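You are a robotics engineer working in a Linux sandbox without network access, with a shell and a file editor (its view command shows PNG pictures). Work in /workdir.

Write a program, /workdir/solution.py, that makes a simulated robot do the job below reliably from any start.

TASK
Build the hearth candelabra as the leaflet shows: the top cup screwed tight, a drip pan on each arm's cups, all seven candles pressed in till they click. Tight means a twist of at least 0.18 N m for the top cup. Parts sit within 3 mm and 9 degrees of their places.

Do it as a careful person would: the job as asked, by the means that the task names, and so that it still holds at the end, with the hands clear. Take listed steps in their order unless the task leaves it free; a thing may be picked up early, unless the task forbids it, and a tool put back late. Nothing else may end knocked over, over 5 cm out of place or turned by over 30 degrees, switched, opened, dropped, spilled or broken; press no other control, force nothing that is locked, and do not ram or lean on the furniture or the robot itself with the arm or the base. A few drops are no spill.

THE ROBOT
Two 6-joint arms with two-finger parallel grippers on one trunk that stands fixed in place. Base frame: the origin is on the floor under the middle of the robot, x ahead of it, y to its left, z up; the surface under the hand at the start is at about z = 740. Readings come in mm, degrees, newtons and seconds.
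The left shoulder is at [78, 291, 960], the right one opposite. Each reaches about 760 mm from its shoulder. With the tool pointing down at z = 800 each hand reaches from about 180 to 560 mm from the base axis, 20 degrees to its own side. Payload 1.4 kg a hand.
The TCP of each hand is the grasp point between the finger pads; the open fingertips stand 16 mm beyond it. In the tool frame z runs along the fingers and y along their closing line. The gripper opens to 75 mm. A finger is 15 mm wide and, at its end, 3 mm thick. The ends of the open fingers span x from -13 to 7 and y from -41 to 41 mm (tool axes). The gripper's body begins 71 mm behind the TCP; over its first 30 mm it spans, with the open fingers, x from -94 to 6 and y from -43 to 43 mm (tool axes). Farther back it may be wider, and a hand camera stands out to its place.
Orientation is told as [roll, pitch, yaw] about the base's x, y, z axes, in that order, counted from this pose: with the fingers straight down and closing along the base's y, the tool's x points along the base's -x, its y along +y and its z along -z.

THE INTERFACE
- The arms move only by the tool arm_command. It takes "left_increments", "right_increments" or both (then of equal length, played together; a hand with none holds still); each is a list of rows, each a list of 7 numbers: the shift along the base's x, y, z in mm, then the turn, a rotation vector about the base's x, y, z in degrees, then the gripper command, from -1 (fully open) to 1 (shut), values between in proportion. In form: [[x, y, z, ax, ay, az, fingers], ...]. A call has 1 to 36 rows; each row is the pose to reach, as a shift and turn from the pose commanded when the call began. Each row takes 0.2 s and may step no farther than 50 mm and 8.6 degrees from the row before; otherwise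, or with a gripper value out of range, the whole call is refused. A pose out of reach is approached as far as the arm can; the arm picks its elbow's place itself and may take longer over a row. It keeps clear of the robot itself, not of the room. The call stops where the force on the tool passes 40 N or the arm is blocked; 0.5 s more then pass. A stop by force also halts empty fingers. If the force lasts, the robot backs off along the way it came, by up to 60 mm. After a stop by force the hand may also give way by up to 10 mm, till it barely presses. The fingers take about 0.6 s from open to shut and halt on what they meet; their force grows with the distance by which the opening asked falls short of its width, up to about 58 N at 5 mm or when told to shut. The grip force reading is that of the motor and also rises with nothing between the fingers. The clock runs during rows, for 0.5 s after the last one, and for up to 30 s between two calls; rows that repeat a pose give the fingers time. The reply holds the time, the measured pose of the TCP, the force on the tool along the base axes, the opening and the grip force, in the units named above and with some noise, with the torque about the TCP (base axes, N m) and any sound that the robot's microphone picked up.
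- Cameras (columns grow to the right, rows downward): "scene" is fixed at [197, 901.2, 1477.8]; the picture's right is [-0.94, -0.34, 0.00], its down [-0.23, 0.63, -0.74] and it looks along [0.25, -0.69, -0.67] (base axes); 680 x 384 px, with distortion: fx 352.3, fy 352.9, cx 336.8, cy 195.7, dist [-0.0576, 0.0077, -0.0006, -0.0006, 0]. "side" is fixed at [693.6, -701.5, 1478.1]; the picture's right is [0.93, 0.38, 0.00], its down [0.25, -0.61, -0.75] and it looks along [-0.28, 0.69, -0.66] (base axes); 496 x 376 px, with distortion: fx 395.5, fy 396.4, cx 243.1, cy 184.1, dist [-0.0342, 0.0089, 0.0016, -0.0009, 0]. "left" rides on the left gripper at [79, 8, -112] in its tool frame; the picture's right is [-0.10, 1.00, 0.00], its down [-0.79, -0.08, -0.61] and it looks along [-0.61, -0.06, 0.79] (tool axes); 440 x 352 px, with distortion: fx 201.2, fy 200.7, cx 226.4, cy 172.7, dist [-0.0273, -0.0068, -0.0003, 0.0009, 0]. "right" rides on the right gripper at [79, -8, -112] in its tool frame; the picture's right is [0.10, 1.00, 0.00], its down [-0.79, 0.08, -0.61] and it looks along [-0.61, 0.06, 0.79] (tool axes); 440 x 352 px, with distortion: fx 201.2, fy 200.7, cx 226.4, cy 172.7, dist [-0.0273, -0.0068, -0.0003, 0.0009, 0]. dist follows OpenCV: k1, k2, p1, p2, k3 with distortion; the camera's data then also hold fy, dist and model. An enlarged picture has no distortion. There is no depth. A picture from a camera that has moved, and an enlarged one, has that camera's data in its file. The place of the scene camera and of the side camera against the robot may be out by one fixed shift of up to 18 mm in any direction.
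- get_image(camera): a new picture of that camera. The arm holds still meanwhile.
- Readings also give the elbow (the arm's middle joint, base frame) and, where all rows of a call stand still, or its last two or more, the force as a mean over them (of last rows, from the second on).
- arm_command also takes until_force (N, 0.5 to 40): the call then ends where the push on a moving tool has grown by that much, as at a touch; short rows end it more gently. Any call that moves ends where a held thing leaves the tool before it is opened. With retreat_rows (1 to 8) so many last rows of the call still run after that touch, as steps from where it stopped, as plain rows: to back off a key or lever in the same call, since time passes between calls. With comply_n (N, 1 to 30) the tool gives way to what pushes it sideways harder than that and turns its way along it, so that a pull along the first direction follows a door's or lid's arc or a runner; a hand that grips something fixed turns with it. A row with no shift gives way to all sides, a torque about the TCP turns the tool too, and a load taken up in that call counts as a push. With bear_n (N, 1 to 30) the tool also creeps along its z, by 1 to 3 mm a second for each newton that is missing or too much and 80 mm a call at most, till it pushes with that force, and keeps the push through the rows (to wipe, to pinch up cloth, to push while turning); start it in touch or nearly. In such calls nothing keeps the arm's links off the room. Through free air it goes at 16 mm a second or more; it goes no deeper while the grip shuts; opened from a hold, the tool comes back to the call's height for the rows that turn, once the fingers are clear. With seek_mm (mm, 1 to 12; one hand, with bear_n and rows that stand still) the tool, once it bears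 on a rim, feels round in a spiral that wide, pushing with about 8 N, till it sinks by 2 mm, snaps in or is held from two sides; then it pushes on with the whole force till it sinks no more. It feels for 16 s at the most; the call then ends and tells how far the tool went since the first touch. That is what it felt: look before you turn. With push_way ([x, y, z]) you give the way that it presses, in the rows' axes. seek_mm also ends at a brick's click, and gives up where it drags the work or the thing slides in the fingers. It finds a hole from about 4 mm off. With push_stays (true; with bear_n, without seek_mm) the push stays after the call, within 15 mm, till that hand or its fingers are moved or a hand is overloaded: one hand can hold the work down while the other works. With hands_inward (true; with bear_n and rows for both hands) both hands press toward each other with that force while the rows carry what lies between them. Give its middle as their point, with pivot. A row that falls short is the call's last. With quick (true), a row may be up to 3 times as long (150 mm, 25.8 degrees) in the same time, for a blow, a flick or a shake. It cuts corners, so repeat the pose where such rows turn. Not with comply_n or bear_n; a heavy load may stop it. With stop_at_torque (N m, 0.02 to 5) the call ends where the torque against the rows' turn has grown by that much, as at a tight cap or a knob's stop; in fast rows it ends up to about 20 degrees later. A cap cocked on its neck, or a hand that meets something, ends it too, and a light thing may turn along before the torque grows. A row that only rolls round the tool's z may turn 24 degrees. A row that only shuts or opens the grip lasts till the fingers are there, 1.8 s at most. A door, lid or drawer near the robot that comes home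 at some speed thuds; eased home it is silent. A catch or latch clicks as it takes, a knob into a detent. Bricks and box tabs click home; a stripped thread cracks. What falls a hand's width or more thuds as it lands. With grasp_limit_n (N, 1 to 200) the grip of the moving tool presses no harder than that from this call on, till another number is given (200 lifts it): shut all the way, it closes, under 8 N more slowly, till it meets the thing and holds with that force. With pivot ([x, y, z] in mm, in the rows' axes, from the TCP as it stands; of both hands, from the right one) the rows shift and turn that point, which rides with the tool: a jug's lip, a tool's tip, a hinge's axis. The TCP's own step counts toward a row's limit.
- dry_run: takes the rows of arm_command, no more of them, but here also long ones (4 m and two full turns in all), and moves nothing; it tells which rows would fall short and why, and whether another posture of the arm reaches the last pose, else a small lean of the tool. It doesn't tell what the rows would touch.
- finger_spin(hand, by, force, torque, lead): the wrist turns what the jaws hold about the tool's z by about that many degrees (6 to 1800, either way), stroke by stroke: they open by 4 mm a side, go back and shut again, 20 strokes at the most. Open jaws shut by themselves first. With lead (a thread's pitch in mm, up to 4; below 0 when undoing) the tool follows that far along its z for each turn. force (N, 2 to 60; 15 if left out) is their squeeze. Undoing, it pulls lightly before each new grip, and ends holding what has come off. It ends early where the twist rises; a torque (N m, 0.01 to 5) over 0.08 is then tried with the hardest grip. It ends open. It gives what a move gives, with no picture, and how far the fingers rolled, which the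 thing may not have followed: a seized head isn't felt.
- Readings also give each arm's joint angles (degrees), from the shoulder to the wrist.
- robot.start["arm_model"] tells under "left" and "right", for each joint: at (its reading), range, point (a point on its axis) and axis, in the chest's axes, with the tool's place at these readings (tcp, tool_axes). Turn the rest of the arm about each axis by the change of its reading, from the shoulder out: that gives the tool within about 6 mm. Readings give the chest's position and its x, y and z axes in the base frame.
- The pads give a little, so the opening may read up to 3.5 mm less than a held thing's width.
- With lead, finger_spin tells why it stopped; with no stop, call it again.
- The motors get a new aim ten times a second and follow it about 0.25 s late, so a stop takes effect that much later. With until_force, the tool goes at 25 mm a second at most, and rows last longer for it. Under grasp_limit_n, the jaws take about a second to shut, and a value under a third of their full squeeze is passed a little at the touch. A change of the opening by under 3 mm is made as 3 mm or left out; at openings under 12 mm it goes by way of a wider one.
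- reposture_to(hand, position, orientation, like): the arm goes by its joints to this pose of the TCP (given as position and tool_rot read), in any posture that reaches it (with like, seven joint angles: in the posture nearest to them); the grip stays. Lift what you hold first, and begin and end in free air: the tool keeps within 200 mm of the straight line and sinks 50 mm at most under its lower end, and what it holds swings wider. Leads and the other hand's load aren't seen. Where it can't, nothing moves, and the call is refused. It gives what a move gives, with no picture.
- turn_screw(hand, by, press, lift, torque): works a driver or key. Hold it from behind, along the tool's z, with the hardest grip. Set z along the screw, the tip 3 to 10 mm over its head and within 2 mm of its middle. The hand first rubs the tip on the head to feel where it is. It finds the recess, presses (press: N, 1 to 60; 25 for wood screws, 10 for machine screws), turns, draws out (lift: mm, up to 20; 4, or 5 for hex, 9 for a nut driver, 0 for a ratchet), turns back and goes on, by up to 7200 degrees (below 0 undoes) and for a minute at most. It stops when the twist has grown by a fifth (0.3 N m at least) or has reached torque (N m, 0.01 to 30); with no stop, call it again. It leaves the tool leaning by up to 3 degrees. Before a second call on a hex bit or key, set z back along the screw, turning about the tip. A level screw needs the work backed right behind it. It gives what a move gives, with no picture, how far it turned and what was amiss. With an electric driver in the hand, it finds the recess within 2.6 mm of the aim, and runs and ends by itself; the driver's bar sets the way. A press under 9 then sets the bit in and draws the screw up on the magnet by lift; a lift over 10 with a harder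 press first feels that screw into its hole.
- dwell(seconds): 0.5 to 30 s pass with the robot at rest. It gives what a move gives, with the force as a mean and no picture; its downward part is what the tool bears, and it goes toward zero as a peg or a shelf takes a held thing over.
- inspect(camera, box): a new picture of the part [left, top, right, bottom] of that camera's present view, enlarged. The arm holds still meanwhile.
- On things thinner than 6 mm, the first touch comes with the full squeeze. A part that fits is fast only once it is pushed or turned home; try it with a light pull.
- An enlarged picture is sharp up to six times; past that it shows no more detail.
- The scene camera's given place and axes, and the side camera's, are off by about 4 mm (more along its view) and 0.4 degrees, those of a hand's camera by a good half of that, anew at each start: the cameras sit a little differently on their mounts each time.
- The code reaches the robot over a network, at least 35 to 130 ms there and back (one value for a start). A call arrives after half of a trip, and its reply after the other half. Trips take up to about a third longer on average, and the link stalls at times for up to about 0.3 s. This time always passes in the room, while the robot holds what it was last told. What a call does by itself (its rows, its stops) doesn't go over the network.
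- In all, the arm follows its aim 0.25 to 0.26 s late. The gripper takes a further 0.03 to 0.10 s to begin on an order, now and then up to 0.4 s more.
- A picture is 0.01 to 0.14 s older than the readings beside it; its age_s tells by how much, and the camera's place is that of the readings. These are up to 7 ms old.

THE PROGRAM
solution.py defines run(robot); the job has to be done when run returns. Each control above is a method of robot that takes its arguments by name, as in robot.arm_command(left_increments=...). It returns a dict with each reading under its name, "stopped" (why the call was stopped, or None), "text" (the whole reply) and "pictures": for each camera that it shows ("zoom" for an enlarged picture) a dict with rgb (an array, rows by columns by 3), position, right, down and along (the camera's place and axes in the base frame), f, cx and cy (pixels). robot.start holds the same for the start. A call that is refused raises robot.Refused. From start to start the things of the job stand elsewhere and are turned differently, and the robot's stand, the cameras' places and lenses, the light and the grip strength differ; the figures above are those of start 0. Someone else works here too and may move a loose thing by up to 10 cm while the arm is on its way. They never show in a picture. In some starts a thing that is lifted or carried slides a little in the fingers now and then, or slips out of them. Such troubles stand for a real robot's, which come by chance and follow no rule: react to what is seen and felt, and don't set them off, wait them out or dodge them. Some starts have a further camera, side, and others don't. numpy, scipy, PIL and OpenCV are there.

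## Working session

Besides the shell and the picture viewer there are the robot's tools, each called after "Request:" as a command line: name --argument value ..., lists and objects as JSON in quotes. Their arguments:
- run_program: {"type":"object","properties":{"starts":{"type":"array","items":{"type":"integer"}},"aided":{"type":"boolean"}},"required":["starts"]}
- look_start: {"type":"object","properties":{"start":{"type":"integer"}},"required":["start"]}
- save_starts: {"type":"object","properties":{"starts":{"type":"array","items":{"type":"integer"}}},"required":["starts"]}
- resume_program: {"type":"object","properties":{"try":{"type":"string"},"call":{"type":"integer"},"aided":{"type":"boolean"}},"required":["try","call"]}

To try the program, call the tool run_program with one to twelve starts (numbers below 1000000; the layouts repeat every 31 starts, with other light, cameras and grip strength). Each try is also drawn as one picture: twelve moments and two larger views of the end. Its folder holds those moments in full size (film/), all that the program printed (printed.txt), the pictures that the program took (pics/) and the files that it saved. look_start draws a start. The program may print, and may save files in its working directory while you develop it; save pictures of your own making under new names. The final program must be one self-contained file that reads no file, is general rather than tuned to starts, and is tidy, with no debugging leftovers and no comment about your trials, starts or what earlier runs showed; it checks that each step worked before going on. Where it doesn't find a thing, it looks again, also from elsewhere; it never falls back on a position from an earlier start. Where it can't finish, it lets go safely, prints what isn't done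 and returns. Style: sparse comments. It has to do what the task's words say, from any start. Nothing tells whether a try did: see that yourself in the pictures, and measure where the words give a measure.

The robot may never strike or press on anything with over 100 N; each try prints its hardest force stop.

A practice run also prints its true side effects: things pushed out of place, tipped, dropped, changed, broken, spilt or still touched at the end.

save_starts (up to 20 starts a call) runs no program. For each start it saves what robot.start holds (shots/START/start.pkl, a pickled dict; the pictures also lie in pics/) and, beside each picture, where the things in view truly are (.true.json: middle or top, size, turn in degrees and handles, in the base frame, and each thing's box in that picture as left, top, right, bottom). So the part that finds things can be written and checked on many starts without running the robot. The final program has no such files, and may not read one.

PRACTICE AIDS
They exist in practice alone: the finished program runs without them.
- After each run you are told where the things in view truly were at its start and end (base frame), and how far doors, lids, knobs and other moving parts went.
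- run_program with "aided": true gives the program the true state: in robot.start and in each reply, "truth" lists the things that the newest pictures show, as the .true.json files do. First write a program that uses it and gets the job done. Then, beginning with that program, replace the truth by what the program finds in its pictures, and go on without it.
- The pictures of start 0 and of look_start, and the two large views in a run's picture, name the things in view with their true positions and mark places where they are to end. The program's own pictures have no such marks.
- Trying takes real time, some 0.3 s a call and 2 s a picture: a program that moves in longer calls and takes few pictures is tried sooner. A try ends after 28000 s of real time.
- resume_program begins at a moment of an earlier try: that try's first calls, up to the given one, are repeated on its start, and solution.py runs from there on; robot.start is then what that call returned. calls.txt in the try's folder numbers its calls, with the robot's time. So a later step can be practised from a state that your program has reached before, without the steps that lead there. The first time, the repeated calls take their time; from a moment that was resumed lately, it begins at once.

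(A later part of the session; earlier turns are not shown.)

```bash
cd /workdir && cat src/h_bench.py src/i_scan.py
```

```text
# ---------------------------------------------------------------- what is on the table, and how to get at it

# Doubts about a pose: three shifts and three turns, in the axes of what it rests on.
ON_TABLE = vec(10, 10, 0.15, 0.1, 0.1, 5)
IN_HAND = vec(2, 0.5, 2, 1.5, 3, 1.5)
SEATED = vec(0.5, 0.5, 0.5, 1.2, 1.2, 2)
SHIFTED = vec(12, 12, 0, 0, 0, 10)
JOLTED = vec(12, 12, 4, 8, 8, 10)
MOVED = vec(40, 40, 0, 0, 0, 15)
SLID = vec(7, 0.5, 7, 4, 10, 4)
PERCHED = vec(1, 1, 15, 3, 3, 4)
FINGER_ROOM = 16.0

Plan = collections.namedtuple("Plan", "merit hand grasp spin take")


class Target:
    """Poses, on a holder or on the table, where a thing may be let go; it comes down to them from the height `hover`."""

    def __init__(self, holder, places, hover, costs=0.0, push=0.0):
        self.holder, self.hover, self.push = holder, hover, push
        self.costs = np.broadcast_to(costs, places.shape[:-2]).ravel()
        self.places = places.reshape(-1, 4, 4)

    @property
    def frame(self):
        return self.holder.pose if self.holder else np.eye(4)


def at_height(T, z):
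    return raised(T, z - T[2, 3])


def hover_over(thing, T):
    """How far above a grasp the fingertips are clear of the thing."""
    return np.maximum(apply(thing.pose, thing.kind.skin)[:, 2].max() - T[..., 2, 3] + 24, 40)


def resting(kind, T):
    """The pose in which a part comes to rest on the table when it is let go at T."""
    axis = T[:3, 2]
    level = UP * np.sign(axis[2]) if abs(axis[2]) > 0.7 else unit(axis * [1, 1, 0])
    T = displaced(T, kind.middle, np.r_[0, 0, 0, rotvec_of(align(axis, level))])
    return raised(T, TABLE - apply(T, kind.skin)[:, 2].min())


def against(frame, other, point):
    """How the errors of each block move a point of one frame against another frame."""
    return frame.errors(point) + [(block, -J) for block, J in other.errors(point)]


class Bench:
    """Both hands and what is known of the things on the table."""

    def __init__(self, robot):
        self.belief = Belief()
        self.hands = [Hand(robot, self.belief, side) for side in SIDE]
        self.things, self.walls, self.table_edges = [], [], None

    def add(self, kind, T, parent=None, sigma=ON_TABLE):
        self.things.append(Thing(kind))
        self.attach(self.things[-1], T, parent, sigma)
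        return self.things[-1]

    def attach(self, thing, T, parent=None, sigma=ON_TABLE):
        thing.T, thing.parent = T if parent is None else inv(parent.pose) @ T, parent
        self.belief.doubt(thing, sigma)

    def forget(self, thing):
        self.things = [t for t in self.things if t is not thing and t.root is not thing]

    def of(self, kind):
        return [t for t in self.things if t.kind is kind]

    def missing(self):
        return {kind for kind, count in INVENTORY.items() if len(self.of(kind)) < count}

    def other(self, hand):
        return self.hands[hand is self.hands[0]]

    def space(self, without=(), other=None, ghosts=()):
        extra = list(self.walls)
        if other:
            balls = other.spheres(other.q, other.width)
            balls = np.r_[balls[balls[:, 3] > 20], [[*apply(other.pose, (-35, 0, -35)), 68]]]
            extra += [(pose(b[:3]), vec(0, 0, b[3]), b[3]) for b in balls]
        return Space([t for t in self.things if t.parent not in self.hands and t not in without] + list(ghosts), extra)

    def on_table(self, points, margin):
        return (np.asarray(points)[..., :2] @ self.table_edges[:, :2].T + self.table_edges[:, 2]).max() < -margin

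    # -- seeing

    def blockers(self, hand, pic, thing=None):
        near = [t for t in self.things if t is not thing and pic.sees(apply(t.pose, t.kind.skin), -20).any()]
        return [(gripper_solids(round(hand.width)), hand.pose)] + [(t.kind.solids, t.pose) for t in near]

    def believe(self, pic, terms, T, pivot, fit):
        ray = apply(T, pivot) - pic.eye
        floor = np.diag(vec(0.1, 0.1, 0.1, 0.25, 0.25, 0.25) ** 2)
        floor[:3, :3] += np.outer(ray, ray) * max(0.003, 0.9 / fit.count) ** 2
        information = np.linalg.solve(np.eye(6) + fit.information @ floor, fit.information)
        return self.belief.update(terms, twist_to(T, pivot, fit.T), information, gate=45)

    def sight(self, hand, thing, solids, skin, loose):
        """Fits a thing to a close picture of a piece of its skin; gives the support and a call that takes the fit in."""
        T, pivot = thing.pose, (skin.min(0) + skin.max(0)) / 2
        terms = against(thing, hand.camera, apply(T, pivot))
        spread = self.belief.spread(terms) + sum(J * loose.get(block, 0) ** 2 @ J.T for block, J in terms)
        pic = hand.zoom(apply(T, skin), 3 + 2 * deviation(spread))
        if pic is None:
            return 0.0, None
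        fit = locate(pic, solids, T, pivot, spread, self.blockers(hand, pic, thing), thing.kind.round)
        return fit.support, functools.partial(self.believe, pic, terms, T, pivot, fit)

    def measure(self, hand, thing, loose=None, around=None, least=0.45):
        """Looks closely at a thing, or at the piece of it round a point of its own; False if it isn't there.

        After a poor fit it looks again, with the doubts of `loose` about blocks that may have moved."""
        model = thing.kind.core if thing is hand.held else thing.kind
        skin = model.skin if around is None else model.skin[np.linalg.norm(model.skin - around, axis=1) < 45]
        support, accept = self.sight(hand, thing, model.solids, skin, {})
        if support > 0.62:
            if accept():
                return True
            support = 0.0
        if accept and loose:
            better, accept_better = self.sight(hand, thing, model.solids, skin, loose)
            if better > max(support, least) + 0.06:
                for block, sigma in loose.items():
                    self.belief.doubt(block, sigma, 1.0)
                return accept_better()
        return support > least and accept()

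    def calibrate(self, hand):
        """Finds the camera's place on the gripper from the outline of the open fingers."""
        T, pivot = hand.pose, vec(0, 0, 0)
        terms = against(hand, hand.camera, T[:3, 3])
        pic = hand.zoom(apply(T, [(6, -42, 16), (6, 42, 16), (6, -50, -25), (6, 50, -25)]), 4)
        fit = locate(pic, gripper_solids(75), T, pivot, self.belief.spread(terms))
        return fit.support > 0.5 and self.believe(pic, terms, T, pivot, fit)

    # -- moving

    def is_free(self, hand, T, margin):
        q = hand.joints(T)
        return joint_margin(q) > 1 and self.space(other=self.other(hand)).clearance(hand.spheres(q, 75)) > margin

    def travel(self, hand, T, margin=25.0):
        goal = hand.joints(T)
        if joint_margin(goal) < 0:
            raise Trouble("a pose is out of reach")
        for room in (margin, margin / 2):
            nodes = route(hand, goal, self.space(other=self.other(hand)), room)
            if nodes is not None:
                break
        else:
            raise Trouble("there is no free way")
        path = []
        for a, b in zip(nodes, nodes[1:]):
            steps = between(a, b, 30)
            path += [(a + steps[0]) / 2] + steps[:-1] + [b + (a - b) / len(steps) * k for k in (0.5, 0.15, 0)]
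        hand.bias *= 0.5
        hand.follow(path)
        hand.resync()

    def park(self, hand):
        T = tool_pose((250, 520 * SIDE[hand.side], TABLE + 250), 35 * SIDE[hand.side], 15)
        if apart(hand.pose, T) > 40:
            self.travel(hand, T)

    # -- planning

    def merits(self, hand, poses, rises, width, space):
        """How good each tool pose is to come down to from so far above; zero at best."""
        q = hand.joints(raised(poses[:, None], np.reshape(rises, (-1, 1)) * [0, 0.5, 1]))
        margin, merits = joint_margin(q).min(1), np.full(len(poses), -np.inf)
        k = np.flatnonzero(margin > 3)
        if len(k):
            gap = space.clearance(hand.spheres(q[k], width + FINGER_ROOM)).min(1)
            merit = np.minimum(margin[k] / 12, 1) + 2 * np.sqrt(np.clip(gap / 10, 0, 1)) - 3
            merits[k] = np.where(gap > 2.5, merit - np.abs(q[k, 0, 4:]) @ [0.003, 0.001], -np.inf)
        return merits

    def takes(self, hand, thing, grasp, space):
        """The tool's poses for a grasp at each spin of the part, kept clear of the table, and their merits."""
        poses = thing.pose @ thing.kind.spins @ grasp.pose
        tips = apply(poses, gripper_spheres(hand.side, round(grasp.width + FINGER_ROOM))[:12, :3])[..., 2].min(1)
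        lacks = np.maximum(TABLE + 2.5 - tips, 0)
        merits = self.merits(hand, raised(poses, lacks), hover_over(thing, poses), grasp.width, space)
        for tried, R in thing.tries:
            merits -= (tried is hand) * ((poses[:, :3, :3] * R).sum((1, 2)) > 2.9)
        return raised(poses, lacks), np.where(lacks < 5, merits, -np.inf)

    def puts(self, hand, target, grip, width, space):
        poses = target.frame @ target.places @ grip
        merits = self.merits(hand, poses, target.hover - target.places[:, 2, 3], width, space) - target.costs
        k = np.flatnonzero(merits > -np.inf)
        if target.push and len(k):
            q = hand.joints(poses[k])
            q += hand.droop(q, target.push)
            room = np.minimum(Space([]).clearance(hand.spheres(q, width)), 4 * joint_margin(q))
            merits[k] -= np.clip(2 - room / 10, 0, 3)
        return merits

    def plan(self, thing, target=None, ghosts=(), without=(), slack=0.3):
        """The best way to take a thing, so that it can be let down at the target if there is one; or None."""
        best = Plan(-np.inf, None, None, None, None)
        here, there = self.space(without, ghosts=ghosts), self.space([thing, *without], ghosts=ghosts)
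        for grasp, hand in itertools.product(thing.kind.grasps, self.hands):
            if best.hand and best.merit > -grasp.cost - slack:
                break
            poses, merits = self.takes(hand, thing, grasp, here)
            k = merits.argmax()
            merit = merits[k] - grasp.cost
            if target and merit > best.merit:
                merit += self.puts(hand, target, inv(thing.pose @ thing.kind.spins[k]) @ poses[k], grasp.width, there).max()
            if merit > best.merit:
                best = Plan(merit, hand, grasp, thing.kind.spins[k], poses[k])
        return best if best.hand else None
# ---------------------------------------------------------------- finding things on the table

COLOURS = {"wood": [RACK], "brass": [FOOT, *ARMS, CUP, PAN, SLEEVE], "pale": [CANDLE]}
AREAS = {"wood": (3000, 40000), "brass": (200, 9000), "pale": (250, 5000)}
# From where to look: the bearing (outward) and distance from the shoulder, the height, the tool's turn and its lean.
OUTLOOKS = [(20, 340, 1050, 0, 15), (0, 340, 980, 40, 0), (-30, 300, 980, 75, -15), (-30, 260, 980, 30, 0),
            (-30, 460, 980, -40, 15), (30, 380, 1020, 40, 15), (-5, 440, 1000, 0, 15), (-45, 300, 980, 10, 0),
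            (-25, 500, 1030, 0, 30), (15, 220, 980, 0, 0), (5, 460, 1010, -25, 25), (-20, 380, 1100, 0, 30)]


def in_sight(hand, pic, kind, T):
    """The share of a thing that is in the picture and not behind the gripper."""
    points = apply(T, kind.skin)
    return np.mean(pic.sees(points) & ~hidden(points, pic.eye, gripper_solids(round(hand.width)), hand.pose))


def resting_poses(kind, tilt, pic, pixel):
    """A thing's poses, all round, with its most striking spot on a pixel."""
    period = 360 if tilt == 90 or kind in ARMS else 360 // len(kind.spins)
    for yaw in (0,) if kind.round and tilt != 90 else range(0, period, 10):
        T = resting(kind, pose((0, 0, 0), about("z", yaw) @ about("y", tilt)))
        spot = apply(T, kind.spot)
        yield shifted(T, pic.on_level(pixel, spot[2]) - spot)


def agreement(pic, mask, solids, T, blockers):
    """How well the patches of a mask and some solids cover each other."""
    model, shown = cover(pic, [(solids, T)]), mask.astype(np.uint8)
    cv2.drawContours(shown, cv2.findContours(shown, cv2.RETR_EXTERNAL, cv2.CHAIN_APPROX_SIMPLE)[0], -1, 1, -1)
    near = morph(model, cv2.MORPH_DILATE, min(8 * pic.scale(T[:3, 3]), 30)) & ~cover(pic, blockers)
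    return (near & model & (shown > 0)).sum() / ((near & (model | (shown > 0))).sum() + 1)


def best_match(bench, hand, pic, colour, choices):
    """The (kind, fit) that explains a picture best among choices of (kind, poses), or None."""
    blockers, masks = bench.blockers(hand, pic), colour_masks(pic, hand.table_tint)
    shape, rough = ~masks["table"], []
    occupied = morph(shape, cv2.MORPH_DILATE, 4).astype(np.float32)
    for kind, poses in choices:
        found = [(score * sample(occupied, pic.project(points[pic.sees(points)])[None]).mean() ** 2, T, kind)
                 for score, T in search(pic, kind.solids, poses, 60 if kind is RACK else 15, blockers, 3)
                 for points in [apply(T, kind.skin)] if pic.sees(points).any()]
        rough += sorted(found, key=lambda item: -item[0])[:1]
    best, most = None, 0
    for _, T, kind in sorted(rough, key=lambda item: -item[0])[:5]:
        spread = bench.belief.spread(hand.camera.errors(apply(T, kind.spot)))
        spread += np.diag(vec(4, 4, 0, 6 * (kind is PAN), 6 * (kind is PAN), 4) ** 2)
        fit = locate(pic, kind.solids, T, kind.spot, spread, blockers, kind.round, 10)
        agreed = [agreement(pic, shape, kind.solids, fit.T, blockers),
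                  agreement(pic, shape if kind is RACK else masks[colour], kind.patches, fit.T, blockers)]
        say("    match", kind.name, round(T[2, 2]), _, fit.support, *agreed)
        if fit.support > 0.45 and min(agreed) > 0.7 and fit.support + sum(agreed) > most:
            best, most = (kind, fit), fit.support + sum(agreed)
    return best


def identify(bench, hand, wide, pixel, colour):
    """Looks closely at a patch of colour, and adds the thing that it turns out to be."""
    pic = hand.zoom([wide.on_level(pixel, TABLE + 20)], 150 if colour == "wood" else 65)
    kinds = [kind for kind in COLOURS[colour] if kind is not ARMS[1]]
    match = pic and best_match(bench, hand, pic, colour, [(kind, list(resting_poses(kind, tilt, wide, pixel)))
                                                          for kind in kinds for tilt in kind.tilts])
    if match and match[0] in ARMS:
        cup = match[1].T @ pose(match[0].spot)
        choices = [(kind, cup @ spun((-4, -2, 0, 2, 4)) @ pose(-kind.spot)) for kind in ARMS]
        choices = [(kind, poses) for kind, poses in choices if in_sight(hand, wide, kind, poses[2]) > 0.85]
        pic = choices and hand.zoom(apply(choices[0][1][2], choices[0][0].skin), 15)
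        match = pic and best_match(bench, hand, pic, colour, choices)
    if not match or match[0] not in bench.missing() or in_sight(hand, wide, match[0], match[1].T) < 0.6:
        return
    kind, fit = match
    thing = bench.add(kind, resting(kind, fit.T), sigma=MOVED + ON_TABLE)
    terms = against(thing, hand.camera, apply(thing.pose, kind.spot))
    if not bench.believe(pic, terms, thing.pose, kind.spot, fit):
        # A pan may lie propped on something.
        bench.belief.doubt(thing, JOLTED * (kind is PAN), 1.0)
        if not bench.believe(pic, terms, thing.pose, kind.spot, fit):
            bench.forget(thing)
    if kind is RACK and thing in bench.things:
        count_candles(bench, hand, thing)
    say("  found", kind.name, thing in bench.things, thing.middle)


def count_candles(bench, hand, rack):
    eye = apply(inv(rack.pose), hand.camera.pose[:3, 3])
    for hole in sorted(RACK_HOLES, key=lambda hole: np.linalg.norm(hole - eye)):
        T = rack.pose @ pose(hole)
        if CANDLE in bench.missing() and all(apart(t.pose, T) > 15 for t in bench.things):
            candle = bench.add(CANDLE, T, rack, SEATED)
            if not bench.measure(hand, candle, least=0.55):
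                bench.forget(candle)


def scan(bench, hand):
    """Takes a wide picture, forgets the things that are gone from it and looks for those that are missing."""
    pic = hand.view()
    gripper = morph(cover(pic, bench.blockers(hand, pic)[:1]), cv2.MORPH_DILATE, 4)
    if hand.table_tint is None:
        x, y, _ = np.moveaxis(pic.on_level(np.dstack(np.indices(gripper.shape)[::-1]), TABLE), 2, 0)
        hand.table_tint = np.median(tints(pic)[~gripper & (np.abs(x - 450) < 150) & (np.abs(y) < 450)], 0)
    masks = colour_masks(pic, hand.table_tint)
    table = morph(masks["table"], cv2.MORPH_OPEN, 2) & ~gripper
    for thing in [t for t in bench.things if t.parent is None and in_sight(hand, pic, t.kind, t.pose) > 0.6]:
        if deviation(bench.belief.spread(against(thing, hand.camera, thing.middle))) > 3:
            bench.measure(hand, thing)
            pic.T = hand.camera.pose
        own = cover(pic, [(thing.kind.solids, thing.pose)]) & ~gripper
        if (own & table).sum() > 0.7 * own.sum() and not any(t.seat for t in bench.things if t.root is thing):
            bench.forget(thing)
    for rack in bench.of(RACK):
        if in_sight(hand, pic, RACK, raised(rack.pose, 70)) > 0.6:
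            count_candles(bench, hand, rack)
    inside, cut = filled(pic, [b for b in blobs(table) if len(b) > 400][:1]), gripper.copy()
    cut[[0, -1]] = cut[:, [0, -1]] = True
    for colour, kinds in COLOURS.items():
        if colour == "pale" and (bench.table_edges is None or RACK in bench.missing()):
            break
        racked = [(CANDLE.solids, rack.pose @ pose(hole)) for rack in bench.of(RACK) for hole in RACK_HOLES]
        known = cover(pic, bench.blockers(hand, pic) + racked * (colour == "pale"))
        mask = morph(masks[colour], cv2.MORPH_CLOSE, 8 if colour == "wood" else 1)
        for blob in blobs(mask & ~morph(known, cv2.MORPH_DILATE, 3)):
            area = len(blob) / pic.scale(pic.on_level(blob.mean(0), TABLE)) ** 2
            if (set(kinds) & bench.missing() and AREAS[colour][0] < area < AREAS[colour][1]
                    and share(inside, blob) > 0.4 and share(cut, blob) < 0.01
                    and share(cover(pic, bench.blockers(hand, pic)[1:]), blob) < 0.5):
                say("  seed", colour, pic.on_level(blob.mean(0), TABLE + 15), area)
                identify(bench, hand, pic, blob.mean(0), colour)
                pic.T = hand.camera.pose
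    if deviation(bench.belief.spread(hand.camera.errors(pic.on_level(pic.centre, TABLE)))) < 12:
        return [(pic, table, masks["pale"] & ~gripper)]
    return []


def chart(bench, views):
    """Finds the table's edges, and puts up sloping walls where something pale, like the leaflet, stands at its back."""
    cells = np.dstack([*np.meshgrid(np.arange(100, 900, 10), np.arange(-900, 1000, 10)), np.full((190, 80), TABLE)])
    table, blocked = np.zeros((2, 190, 80), bool)
    for pic, table_pixels, pale in views:
        known = morph(cover(pic, [(t.kind.solids, t.pose) for t in bench.things]), cv2.MORPH_DILATE, 8)
        for grid, mask in ((table, table_pixels), (blocked, morph(pale & ~known, cv2.MORPH_OPEN, 2))):
            grid |= pic.sees(cells) & (sample(mask.astype(np.float32), pic.project(cells)) > 0.9)
    if not blobs(table):
        raise Trouble("the table isn't found")
    columns, rows = blobs(table)[0].T
    bench.table_edges = ConvexHull(cells[rows, columns, :2]).equations
    behind = cells[morph(blocked & ~table, cv2.MORPH_OPEN, 1) & (cells[..., 0] > 600)]
    for y in range(-600, 801, 50):
        strip = behind[np.abs(behind[:, 1] - y) <= 25, 0]
        if len(strip):
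            bench.walls.append((pose((strip.min(), y, TABLE), about("y", 20)) @ pose((150, 0, 0)), vec(150, 25, 260), 0.0))


def look_from(bench, hand, outlook):
    azimuth, radius, height, yaw, lean = outlook
    p = shoulder(hand.side) * [1, 1, 0] + radius * heading(azimuth * SIDE[hand.side]) + height * UP
    T = tool_pose(p, (azimuth + yaw) * SIDE[hand.side], lean)
    bench.park(bench.other(hand))
    if not bench.is_free(hand, T, 25):
        return []
    hand.opening = 75.0
    bench.travel(hand, T)
    return scan(bench, hand)


def survey(bench, hands):
    """Looks from one place after another as long as something is missing; the first time it also charts the table."""
    first, views = bench.table_edges is None, []
    for batch in (OUTLOOKS[:4], OUTLOOKS[4:8], OUTLOOKS[8:]):
        for hand, outlook in itertools.product(hands, batch):
            if bench.missing() or first and outlook in OUTLOOKS[:4]:
                views += look_from(bench, hand, outlook)
    if first:
        chart(bench, views)


def look_round(bench, thing, loose):
    """Measures a thing from other places, till it is seen."""
    skin, options = apply(thing.pose, thing.kind.skin), []
    for hand, yaw, lean in itertools.product(bench.hands, (0, -40, 40), (0, 20, 40, 60)):
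        T = tool_pose(thing.middle, bearing(thing.middle - shoulder(hand.side)) + yaw, lean) @ pose((-30, 0, -130))
        if bench.is_free(hand, T, 25):
            eye = apply(T, hand.camera.T[:3, 3])
            behind = [hidden(skin, eye, t.kind.solids, t.pose) for t in bench.things if t is not thing]
            options.append((np.any(behind, 0).mean() + 0.1 * (hand is not bench.hands[0]), hand, T))
    for _, hand, T in sorted(options, key=lambda option: option[0])[:3]:
        bench.park(bench.other(hand))
        bench.travel(hand, T)
        if bench.measure(hand, thing, loose):
            return True
    return False
```

```bash
cd /workdir && cat src/d_parts.py src/b_shapes.py src/e_belief.py src/g_space.py
```

```text
# ---------------------------------------------------------------- the parts and the gripper

TABLE = 740.0
ROD_TOP, ROSETTE_TOP, SLEEVE_HEIGHT, HUB_HEIGHT = 174.0, 36.0, 28.0, 14.0
FLANGE_TOP, SOCKET_TOP, SOCKET_FLOOR = 16.0, 40.0, 18.0
CUP_TOP, CUP_FLOOR, CUP_RADIUS = 41.0, 19.0, 15.7
ARM_SPANS = {"long arm": 135.0, "medium arm": 105.0, "short arm": 75.0}
RACK_HOLES = [vec(52 * i - 78, 52 * j - 26, 6) for i in range(4) for j in range(2)]
ANY_SPIN = range(0, 360, 12)
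LEANS = [*range(-60, 61, 5), 75, 90, 105, 120]


def socket_outline(top):
    return [(13, top - 0.5), (12.5, top), (11.25, top), (10.25, top - 1), (10.25, top - 22), (0, top - 22)]


def arm_solids(span):
    solids = [Turned([(7.2, 0), (13.5, 0), (13.5, HUB_HEIGHT), (7.2, HUB_HEIGHT)], hexagon=True)]
    for end in (-1, 1):
        solids += [block((end * 13.5, end * (span - 8)), (-5.65, 5.65), (1.5, 12.2), "x"),
                   Turned([(0, 0), (9, 0), (9, 14), (0, 14)], end * span, plain=(1, 2)),
                   Turned([(0, 14), (18, 14), (18, FLANGE_TOP), (0, FLANGE_TOP)], end * span),
                   Turned([(0, FLANGE_TOP), (13, FLANGE_TOP)] + socket_outline(SOCKET_TOP), end * span, brass=True)]
    return solids


def hub_solids(span):
    """An arm of which only the middle shows edges."""
    solids = arm_solids(span)[:1]
    for end in (-1, 1):
        solids += [block((end * 13.5, end * 34), (-5.65, 5.65), (1.5, 12.2), "x"),
                   block((end * (span - 13), end * (span + 13)), (-13, 13), (0, SOCKET_TOP))]
    return solids


Grasp = collections.namedtuple("Grasp", "pose width cost")


def grasp(point, width, lean, depth, yaw=0.0, across=0.0, cost=0.0):
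    """A hold on a part whose `point` lies `depth` mm beyond the TCP; a steep tool has the best view."""
    return Grasp(tool_pose(point, yaw, lean) @ pose((-across, 0, -depth)), width, cost + min(abs(lean) / 30, 2) ** 2)


def end_grasps(length):
    return [Grasp(pose((0, 0, length / 2), about("x", s)) @ pose((0, 0, -6)), length, 4.0) for s in (-90, 90)]


class Kind:
    """A sort of part: its shape, the spins about its z that leave it alike, the tilts it rests at, its grasps.

    Its `core` is the piece by which it is measured in the hand."""

    def __init__(self, name, solids, spins=ANY_SPIN, tilts=(0,), weight=0.0, grasps=(), core=None):
        self.core = Kind(name, core, spins) if core else self
        self.name, self.solids, self.spins, self.round = name, solids, spun(spins), spins is ANY_SPIN
        self.tilts, self.weight, self.grasps = tilts, weight, sorted(grasps, key=lambda g: g.cost)
        self.skin = np.concatenate([e[:, :3] for s in solids for e in s.edges(vec(1e4, 0, 0), 9.0)])
        self.middle = vec(0, 0, self.skin[:, 2].max() / 2)
        self.radius = np.hypot(self.skin[:, 0], self.skin[:, 1]).max()
        self.patches = [s for s in solids if s.brass] or solids
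        self.spot = sum(self.patches[0].bounds()) / 2


FOOT = Kind("foot", [
    Turned([(0, 0), (67.3, 0), (70, 2.7), (70, 25.7), (0, 25.7)], plain=(1,)),
    Turned([(0, 25.7), (23.85, 25.7), (23.85, 27.5), (12, ROSETTE_TOP), (0, ROSETTE_TOP)], brass=True, plain=(3,)),
    Turned([(0, ROSETTE_TOP), (7, ROSETTE_TOP), (7, 153), (4.85, 159), (0, 159)], hexagon=True),
    Turned([(0, 159), (3.9, 159), (3.9, ROD_TOP - 1), (2.95, ROD_TOP), (0, ROD_TOP)])],
    range(0, 360, 60), weight=14.0, grasps=[grasp((0, 0, 122), 14, lean, 0, 30) for lean in range(0, 71, 5)])
SLEEVE = Kind("sleeve", [
    Turned([(8.5, 0), (12, 0), (12.5, 0.5), (12.5, 27.5), (12, SLEEVE_HEIGHT), (8.5, SLEEVE_HEIGHT)], brass=True)],
    tilts=(0, 90), weight=0.6, grasps=[grasp((0, 0, 16), 25, lean, 6) for lean in LEANS] + end_grasps(SLEEVE_HEIGHT))
CUP = Kind("top cup", [
    Turned([(4.2, 0), (15.2, 0), (15.7, 0.5), (15.7, 16.5), (15.2, 17), (13, 17)] + socket_outline(CUP_TOP)
           + [(0, 17), (4.2, 17)], brass=True)],
    tilts=(0, 90, 180), weight=1.3, grasps=[grasp((0, 0, 12), 31, lean, 8) for lean in LEANS] + end_grasps(CUP_TOP))
PAN = Kind("drip pan", [
    Turned([(13.7, 0), (25.2, 0), (26, 0.8), (26, 10), (24.45, 10), (22.5, 7.5), (17, 7.5), (15.5, 9), (13.7, 9)],
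           brass=True)],
    tilts=(0, 180), weight=0.9,
    grasps=[grasp((0, 0, 5), 52, lean, 13, across=np.clip(lean / 10, -4, 4)) for lean in range(-30, 51, 5)])
CANDLE = Kind("candle", [Turned([(0, 0), (7.5, 0), (10, 4), (10, 88), (3, 96), (0, 96)])],
              tilts=(0, 90), weight=0.3, grasps=[grasp((0, 0, 70), 20, lean, 2) for lean in LEANS])
ARMS = [Kind(name, arm_solids(span), (0, 180), weight=1.3 + span / 50, core=hub_solids(span),
             grasps=[grasp((x, 0, 9), 12, lean, 10, cost=abs(x - 30) / 40)
                     for x in (-30, 27, 36) for lean in range(-30, 46, 5)])
        for name, span in ARM_SPANS.items()]
RACK = Kind("rack", [block((-100, 100), (-48, 48), (0, 28), "xyz")], (0, 180))
INVENTORY = {RACK: 1, FOOT: 1, **dict.fromkeys(ARMS, 1), CUP: 1, PAN: 6, SLEEVE: 3, CANDLE: 7}

# Sections of a finger: z, its back edge's x, and how far its inner and outer faces lie outside the opening.
FINGER = np.array([(16, -5, 0, 3), (2, -18, 0, 5.5), (-11, -29, 0, 7.6), (-39, -62, 1, 19.5), (-54, -99, 3, 27),
                   (-72, -99, 4.5, 31)], float)
FINGER_OUTLINE = [[(6, 3, 14.7), (6, 7.6, -11), (6, 19.85, -40.3)], [(6, 0.3, 15.7), (6, 2.5, 15.7)],
                  [(5.5, 0, 15.7), (-4.6, 0, 15.7), (-17.3, 0, 1.8), (-33, 0, -22.3)]]


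@functools.lru_cache(None)
def gripper_solids(width):
    """What of the gripper the hand camera sees; the fingers' outline holds at full opening."""
    solids = [block((-99, 9), (-width / 2 - 31, width / 2 + 31), (-190, -58))]
    for sign in (-1, 1):
        def place(points):
            return (np.array(points, float) + [0, width / 2, 0]) * [1, sign, 1]
        rings = [[(x, y, z) for x in (back, 6) for y in (inner, outer)] for z, back, inner, outer in FINGER]
        solids += [Convex(place(rings[0] + rings[1] + rings[2]), map(place, FINGER_OUTLINE)),
                   Convex(place(rings[2] + rings[3] + rings[4] + rings[5]))]
    return solids


@functools.lru_cache(None)
def gripper_spheres(side, width):
    """Centres (tool frame) and radii of spheres that cover the gripper with some room to spare."""
    balls = []
    for z in (16, 9, 2, -6, -14, -24, -34, -44, -54, -66):
        back, inner, outer = (np.interp(-z, -FINGER[:, 0], FINGER[:, k]) for k in (1, 2, 3))
        for x in np.linspace(back, 6, int((6 - back) / 11) + 2):
            balls += [(x, s * (width / 2 + y), z, max(0, -z / 25)) for s in (-1, 1) for y in (inner, outer)]
    balls += [(x, y, -81, 14) for x in np.linspace(-85, -3, 7) for y in np.linspace(-36, 36, 6)]
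    balls += [(-85, 0, -98, 22), (84, 8 * SIDE[side], -120, 21)] + [(-44, 0, z, 35) for z in range(-100, -170, -20)]
    balls += [(x, 8 * SIDE[side], -122, 10) for x in range(-10, 75, 10)]
    return np.array(balls, float)


def camera_mount(side):
    s = SIDE[side]
    u, _, vt = np.linalg.svd(np.array([[-0.0977 * s, 0.9952, 0], [-0.7871, -0.0773 * s, -0.612],
                                       [-0.609, -0.0598 * s, 0.7909]]).T)
    return pose((79.5, 7.8 * s, -112.2), u @ vt)
# ---------------------------------------------------------------- shapes of the parts

HEX_NORMALS = np.array([heading(a)[:2] for a in (0, 60, 120)])


class Turned:
    """A solid given by its (radius, height) outline; round, or hexagonal with the radius taken to a flat."""

    def __init__(self, outline, x=0.0, hexagon=False, brass=False, plain=()):
        self.outline = np.array(outline, float)
        self.x, self.hexagon, self.brass, self.plain = x, hexagon, brass, plain
        self.top, self.bottom = self.outline[:, 1].max(), self.outline[:, 1].min()
        self.radius = self.outline[:, 0].max() * (1.155 if hexagon else 1.0)
        self.mask = np.zeros((int((self.top - self.bottom) * 10) + 9, int(self.radius * 10) + 9), np.uint8)
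        corners = np.round((self.outline - [0, self.bottom]) * 10 + [0, 4]).astype(np.int32)
        cv2.fillPoly(self.mask, [corners], 1)
        self.mask = cv2.erode(self.mask, np.ones((5, 5), np.uint8)) > 0

    def contains(self, p):
        xy = p[..., :2] - [self.x, 0]
        r = np.abs(xy @ HEX_NORMALS.T).max(-1) if self.hexagon else np.hypot(xy[..., 0], xy[..., 1])
        rows = np.clip((p[..., 2] - self.bottom) * 10 + 4.5, 0, self.mask.shape[0] - 1).astype(int)
        return self.mask[rows, np.minimum(r * 10 + 0.5, self.mask.shape[1] - 1).astype(int)]

    def bounds(self):
        return vec(self.x - self.radius, -self.radius, self.bottom), vec(self.x + self.radius, self.radius, self.top)

    def ring(self, r, z, n):
        a = np.radians(30 + 60 * np.arange(6)) if self.hexagon else np.arange(n) * 2 * np.pi / n
        r = r * (1.1547 if self.hexagon else 1.0)
        return np.c_[self.x + r * np.cos(a), r * np.sin(a), np.full(len(a), z)]

    def edges(self, eye, step):
        """Points and tangents of the creases and of the outline as seen from `eye`."""
        out = []
        view = eye - [self.x, 0, 0]
        for i, (r, z) in enumerate(self.outline):
            r1, z1 = self.outline[(i + 1) % len(self.outline)]
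            if r > 0 and i not in self.plain:
                ring = self.ring(r, z, max(12, int(6.3 * r / step)))
                if self.hexagon:
                    out += [segment(a, b, step) for a, b in zip(ring, np.roll(ring, 1, 0))]
                else:
                    out.append(np.c_[ring, -ring[:, 1] / r, (ring[:, 0] - self.x) / r, 0 * ring[:, 0]])
            if min(r, r1) <= 0 or z1 - z < 2.5:
                continue
            if self.hexagon:
                out += [segment(a, b, step) for a, b in zip(self.ring(r, z, 6), self.ring(r1, z1, 6))]
                continue
            c = (r + (r1 - r) / (z1 - z) * (view[2] - z)) / max(math.hypot(view[0], view[1]), 1e-6)
            if abs(c) < 1:
                for sign in (-1, 1):
                    d = heading(bearing(view) + sign * math.degrees(math.acos(c)))
                    out.append(segment(d * r + [self.x, 0, z], d * r1 + [self.x, 0, z1], step))
        return out

    def hulls(self):
        """Convex pieces that together cover the solid."""
        pairs = zip(self.outline, np.roll(self.outline, -1, 0))
        return [np.r_[self.ring(*a, 24), self.ring(*b, 24)] for a, b in pairs if b[1] > a[1]]


class Convex:
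    """The hull of some corners, with the lines that show as edges."""

    brass = False

    def __init__(self, corners, lines=()):
        self.corners, self.lines = np.array(corners, float), [np.array(line, float) for line in lines]
        self.planes = np.unique(ConvexHull(self.corners).equations.round(4), axis=0)

    def contains(self, p):
        return (p @ self.planes[:, :3].T + self.planes[:, 3] < -0.2).all(-1)

    def bounds(self):
        return self.corners.min(0), self.corners.max(0)

    def edges(self, eye, step):
        return [segment(a, b, step) for line in self.lines for a, b in zip(line, line[1:])]

    def hulls(self):
        return [self.corners]


def block(xs, ys, zs, sharp=""):
    """A box whose edges along the axes named in `sharp` show."""
    corners = np.array(list(itertools.product(xs, ys, zs)), float)
    pairs = [(a, b) for a, b in itertools.combinations(corners, 2) if (a != b).sum() == 1]
    return Convex(corners, [(a, b) for a, b in pairs if "xyz"[np.argmax(a != b)] in sharp])


def segment(a, b, step):
    n = max(2, int(np.linalg.norm(b - a) / step))
    t = (np.arange(n)[:, None] + 0.5) / n
    return np.c_[a + t * (b - a), np.tile(unit(b - a), (n, 1))]


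def hidden(points, eye, solids, T=np.eye(4)):
    """Which of the points are behind the solids (at pose T) when seen from `eye`."""
    to_local = inv(T)
    points, eye = apply(to_local, points), apply(to_local, eye)
    rays = eye - points
    length = np.linalg.norm(rays, axis=1)
    rays = rays / length[:, None]
    out = np.zeros(len(points), bool)
    safe = np.where(np.abs(rays) < 1e-9, 1e-9, rays)
    for solid in solids:
        low, high = solid.bounds()
        a, b = (low - points) / safe, (high - points) / safe
        enter = np.maximum(np.minimum(a, b).max(1), 0.3)
        leave = np.minimum(np.maximum(a, b).min(1), length)
        k = np.flatnonzero((leave > enter) & ~out)
        if len(k):
            t = enter[k, None] + (leave - enter)[k, None] * np.linspace(0, 1, 40) ** 1.6
            out[k] = solid.contains(points[k, None] + t[..., None] * rays[k, None]).any(1)
    return out
# ---------------------------------------------------------------- where things and hands really are

class Offsets:
    """Six estimated joint angles."""

    def __init__(self):
        self.value = np.zeros(6)

    def correct(self, error):
        self.value = self.value + error


class Frame:
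    """An estimated pose T on a parent (a frame or a hand); its errors are a shift and a turn in the parent's axes."""

    def __init__(self, T, parent=None):
        self.T, self.parent = T, parent

    @property
    def pose(self):
        return self.T if self.parent is None else self.parent.pose @ self.T

    def correct(self, error):
        self.T = pose(self.T[:3, 3] + error[:3], turn(error[3:]) @ self.T[:3, :3])

    def errors(self, point):
        """How the errors of each block shift and turn a point that rides on this frame."""
        R = np.eye(3) if self.parent is None else self.parent.pose[:3, :3]
        own = np.c_[np.r_[R, np.zeros((3, 3))], twists(self.pose[:3, 3], R.T, point)]
        return [(self, own)] + (self.parent.errors(point) if self.parent else [])


class Thing(Frame):
    """A part; `seat` is where it was put in the candelabra, and `home` tells that it sits there as it should.

    `tries` lists the hands and tool turns with which it was taken up since it was last put down well,
    and `origin` is where it last lay on the table."""

    def __init__(self, kind, T=np.eye(4)):
        super().__init__(T)
        self.kind, self.seat, self.home, self.tries, self.origin = kind, None, False, [], None

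    @property
    def middle(self):
        return apply(self.pose, self.kind.middle)

    @property
    def root(self):
        return self.parent.root if isinstance(self.parent, Thing) else self

    @property
    def upright(self):
        return self.pose[2, 2] > 0.95


def twists(origins, axes, point):
    """How a point shifts and turns for each degree about each of the axes."""
    return np.r_[np.radians(np.cross(axes, point - origins)).T, axes.T]


class Belief:
    """A Kalman filter over blocks of six numbers, each an Offsets or a Frame."""

    def __init__(self):
        self.blocks, self.covariance = [], np.zeros((0, 0))

    def span(self, block):
        if block not in self.blocks:
            self.blocks.append(block)
            self.covariance = np.pad(self.covariance, (0, 6))
        first = 6 * self.blocks.index(block)
        return slice(first, first + 6)

    def doubt(self, block, sigma, keep=0.0):
        """Keeps only a share of what is known about a block, and adds fresh doubt."""
        span, keep = self.span(block), np.broadcast_to(keep, 6)
        self.covariance[span] *= keep[:, None]
        self.covariance[:, span] *= keep
        self.covariance[span, span] += np.diag(np.broadcast_to(sigma, 6) ** 2.0)

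    def matrix(self, terms):
        spans = [self.span(block) for block, _ in terms]
        H = np.zeros((6, len(self.covariance)))
        for span, (_, J) in zip(spans, terms):
            H[:, span] += J
        return H

    def spread(self, terms):
        H = self.matrix(terms)
        return H @ self.covariance @ H.T

    def update(self, terms, innovation, information, gate=np.inf):
        """Takes a measurement in, unless it is more surprising than `gate` allows."""
        H = self.matrix(terms)
        across = self.covariance @ H.T
        weight = np.linalg.solve(information @ H @ across + np.eye(6), information)
        if innovation @ weight @ innovation > gate:
            return False
        self.covariance -= across @ weight @ across.T
        self.covariance = (self.covariance + self.covariance.T) / 2
        for block, error in zip(self.blocks, (across @ weight @ innovation).reshape(-1, 6)):
            block.correct(error)
        return True
# ---------------------------------------------------------------- clearance and routes

FAR = 40.0
LEVER = vec(7, 7, 6, 4, 3.5, 2.2)
STAND = [(pose((42, 0, 822)), vec(133, 455, 38), 0.0), (pose((0, 0, 1200)), vec(0, 0, 350), 55.0)]
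STAND += [(pose(shoulder(side) - 30 * UP), vec(0, 0, 80), 62.0) for side in SIDE]


class Space:
    """Obstacles as boxes with rounded upright edges: (pose, half sizes, radius)."""

    def __init__(self, things, extra=()):
        self.boxes = STAND + list(extra)
        for thing in things:
            for solid in thing.kind.solids:
                low, high = solid.bounds()
                radius = solid.radius if isinstance(solid, Turned) else 0.0
                self.boxes.append((thing.pose @ pose((low + high) / 2), (high - low) / 2 - [radius, radius, 0], radius))
        self.middles = np.array([T[:3, 3] for T, _, _ in self.boxes])
        self.extents = np.array([np.abs(T[:3, :3]) @ (half + [r, r, 0]) for T, half, r in self.boxes]) + FAR

    def clearance(self, spheres):
        """The least gap for each set of spheres (x, y, z, radius); fingertips may come nearer to the table."""
        flat = spheres.reshape(-1, 4)
        x, y, z, r = flat.T.copy()
        gap = np.minimum((z - r - TABLE) * np.where(r < 0.5, 4, 1), FAR)
        low, high = vec(*((c - r).min() for c in (x, y, z))), vec(*((c + r).max() for c in (x, y, z)))
        for i in np.flatnonzero(((self.middles + self.extents > low) & (self.middles - self.extents < high)).all(1)):
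            (T, half, radius), middle, extent = self.boxes[i], self.middles[i], self.extents[i]
            k = np.flatnonzero(np.abs(x - middle[0]) - r < extent[0])
            k = k[(np.abs(y[k] - middle[1]) - r[k] < extent[1]) & (np.abs(z[k] - middle[2]) - r[k] < extent[2])]
            dx, dy, above = (np.abs((flat[k, :3] - middle) @ T[:3, :3]) - half).T
            side = np.hypot(np.maximum(dx, 0), np.maximum(dy, 0)) + np.minimum(np.maximum(dx, dy), 0) - radius
            distance = np.hypot(np.maximum(side, 0), np.maximum(above, 0)) + np.minimum(np.maximum(side, above), 0)
            gap[k] = np.minimum(gap[k], distance - r[k])
        return gap.reshape(spheres.shape[:-1]).min(-1)


def between(a, b, step):
    """Joint positions after a up to b, about `step` mm apart at the tool."""
    count = int(np.linalg.norm((b - a) * LEVER) / step) + 1
    return list(a + (b - a) * np.arange(1, count + 1)[:, None] / count)


def waypoints(hand, goal, count, rng):
    ends, poses = [hand.pose, hand.links(goal)[2]], []
    for T in ends:
        poses += [shifted(T, UP * rise) @ pose((0, 0, -back))
                  for rise, back in ((25, 0), (60, 0), (120, 0), (200, 0), (0, 50), (30, 110))]
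    for _ in range(count):
        k = rng.choice([0, 1, rng.random()])
        p = ends[0][:3, 3] * (1 - k) + ends[1][:3, 3] * k + rng.normal(0, 70, 3)
        p[2] = rng.uniform(TABLE + 90, TABLE + 360)
        R = ends[round(k)][:3, :3]
        if rng.random() < 0.6:
            R = tool_pose(p, bearing(p - shoulder(hand.side)) + rng.normal(0, 35), rng.uniform(0, 70))[:3, :3]
        poses.append(pose(p, R))
    lifted = [q - vec(0, up, 0, 0, 0, 0) for q in (hand.q, goal) for up in (5, 12, 24)]
    return [q for q in [*lifted, *hand.joints(np.array(poses))] if joint_margin(q) > 3]


def route(hand, goal, space, margin):
    """Joint positions that lead to the goal and keep the margin, except close to both ends; None if there are none."""
    load = apply(hand.held.T, hand.held.kind.skin) if hand.held else None
    width = max(hand.width, hand.opening)
    ends = hand.spheres(np.array([hand.q, goal]), width, load)
    at_ends = space.clearance(ends) - 1.5

    def free(qs):
        spheres = hand.spheres(np.array(qs), width, load)
        away = np.linalg.norm(spheres[:, None, :4, :3] - ends[:, :4, :3], axis=3).max(2)
        return space.clearance(spheres) > np.minimum(margin, (at_ends + 0.2 * np.maximum(away - 25, 0)).min(1))

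    rng = np.random.default_rng(0)
    for count in (30, 150):
        extra = waypoints(hand, goal, count, rng)
        nodes = np.array([hand.q, goal] + [q for q, ok in zip(extra, free(extra + [goal])) if ok])
        cost, checked = np.linalg.norm((nodes[:, None] - nodes) * LEVER, axis=2) + 30, set()
        for _ in range(10 * count):
            before = dijkstra(cost, indices=1, return_predecessors=True)[1]
            if before[0] < 0:
                break
            chain = [0]
            while chain[-1] != 1:
                chain.append(before[chain[-1]])
            for a, b in zip(chain, chain[1:]):
                if (a, b) not in checked and not free(between(nodes[a], nodes[b], 14)).all():
                    cost[a, b] = cost[b, a] = 0
                    break
                checked.add((a, b))
            else:
                return nodes[chain]
    return None
```

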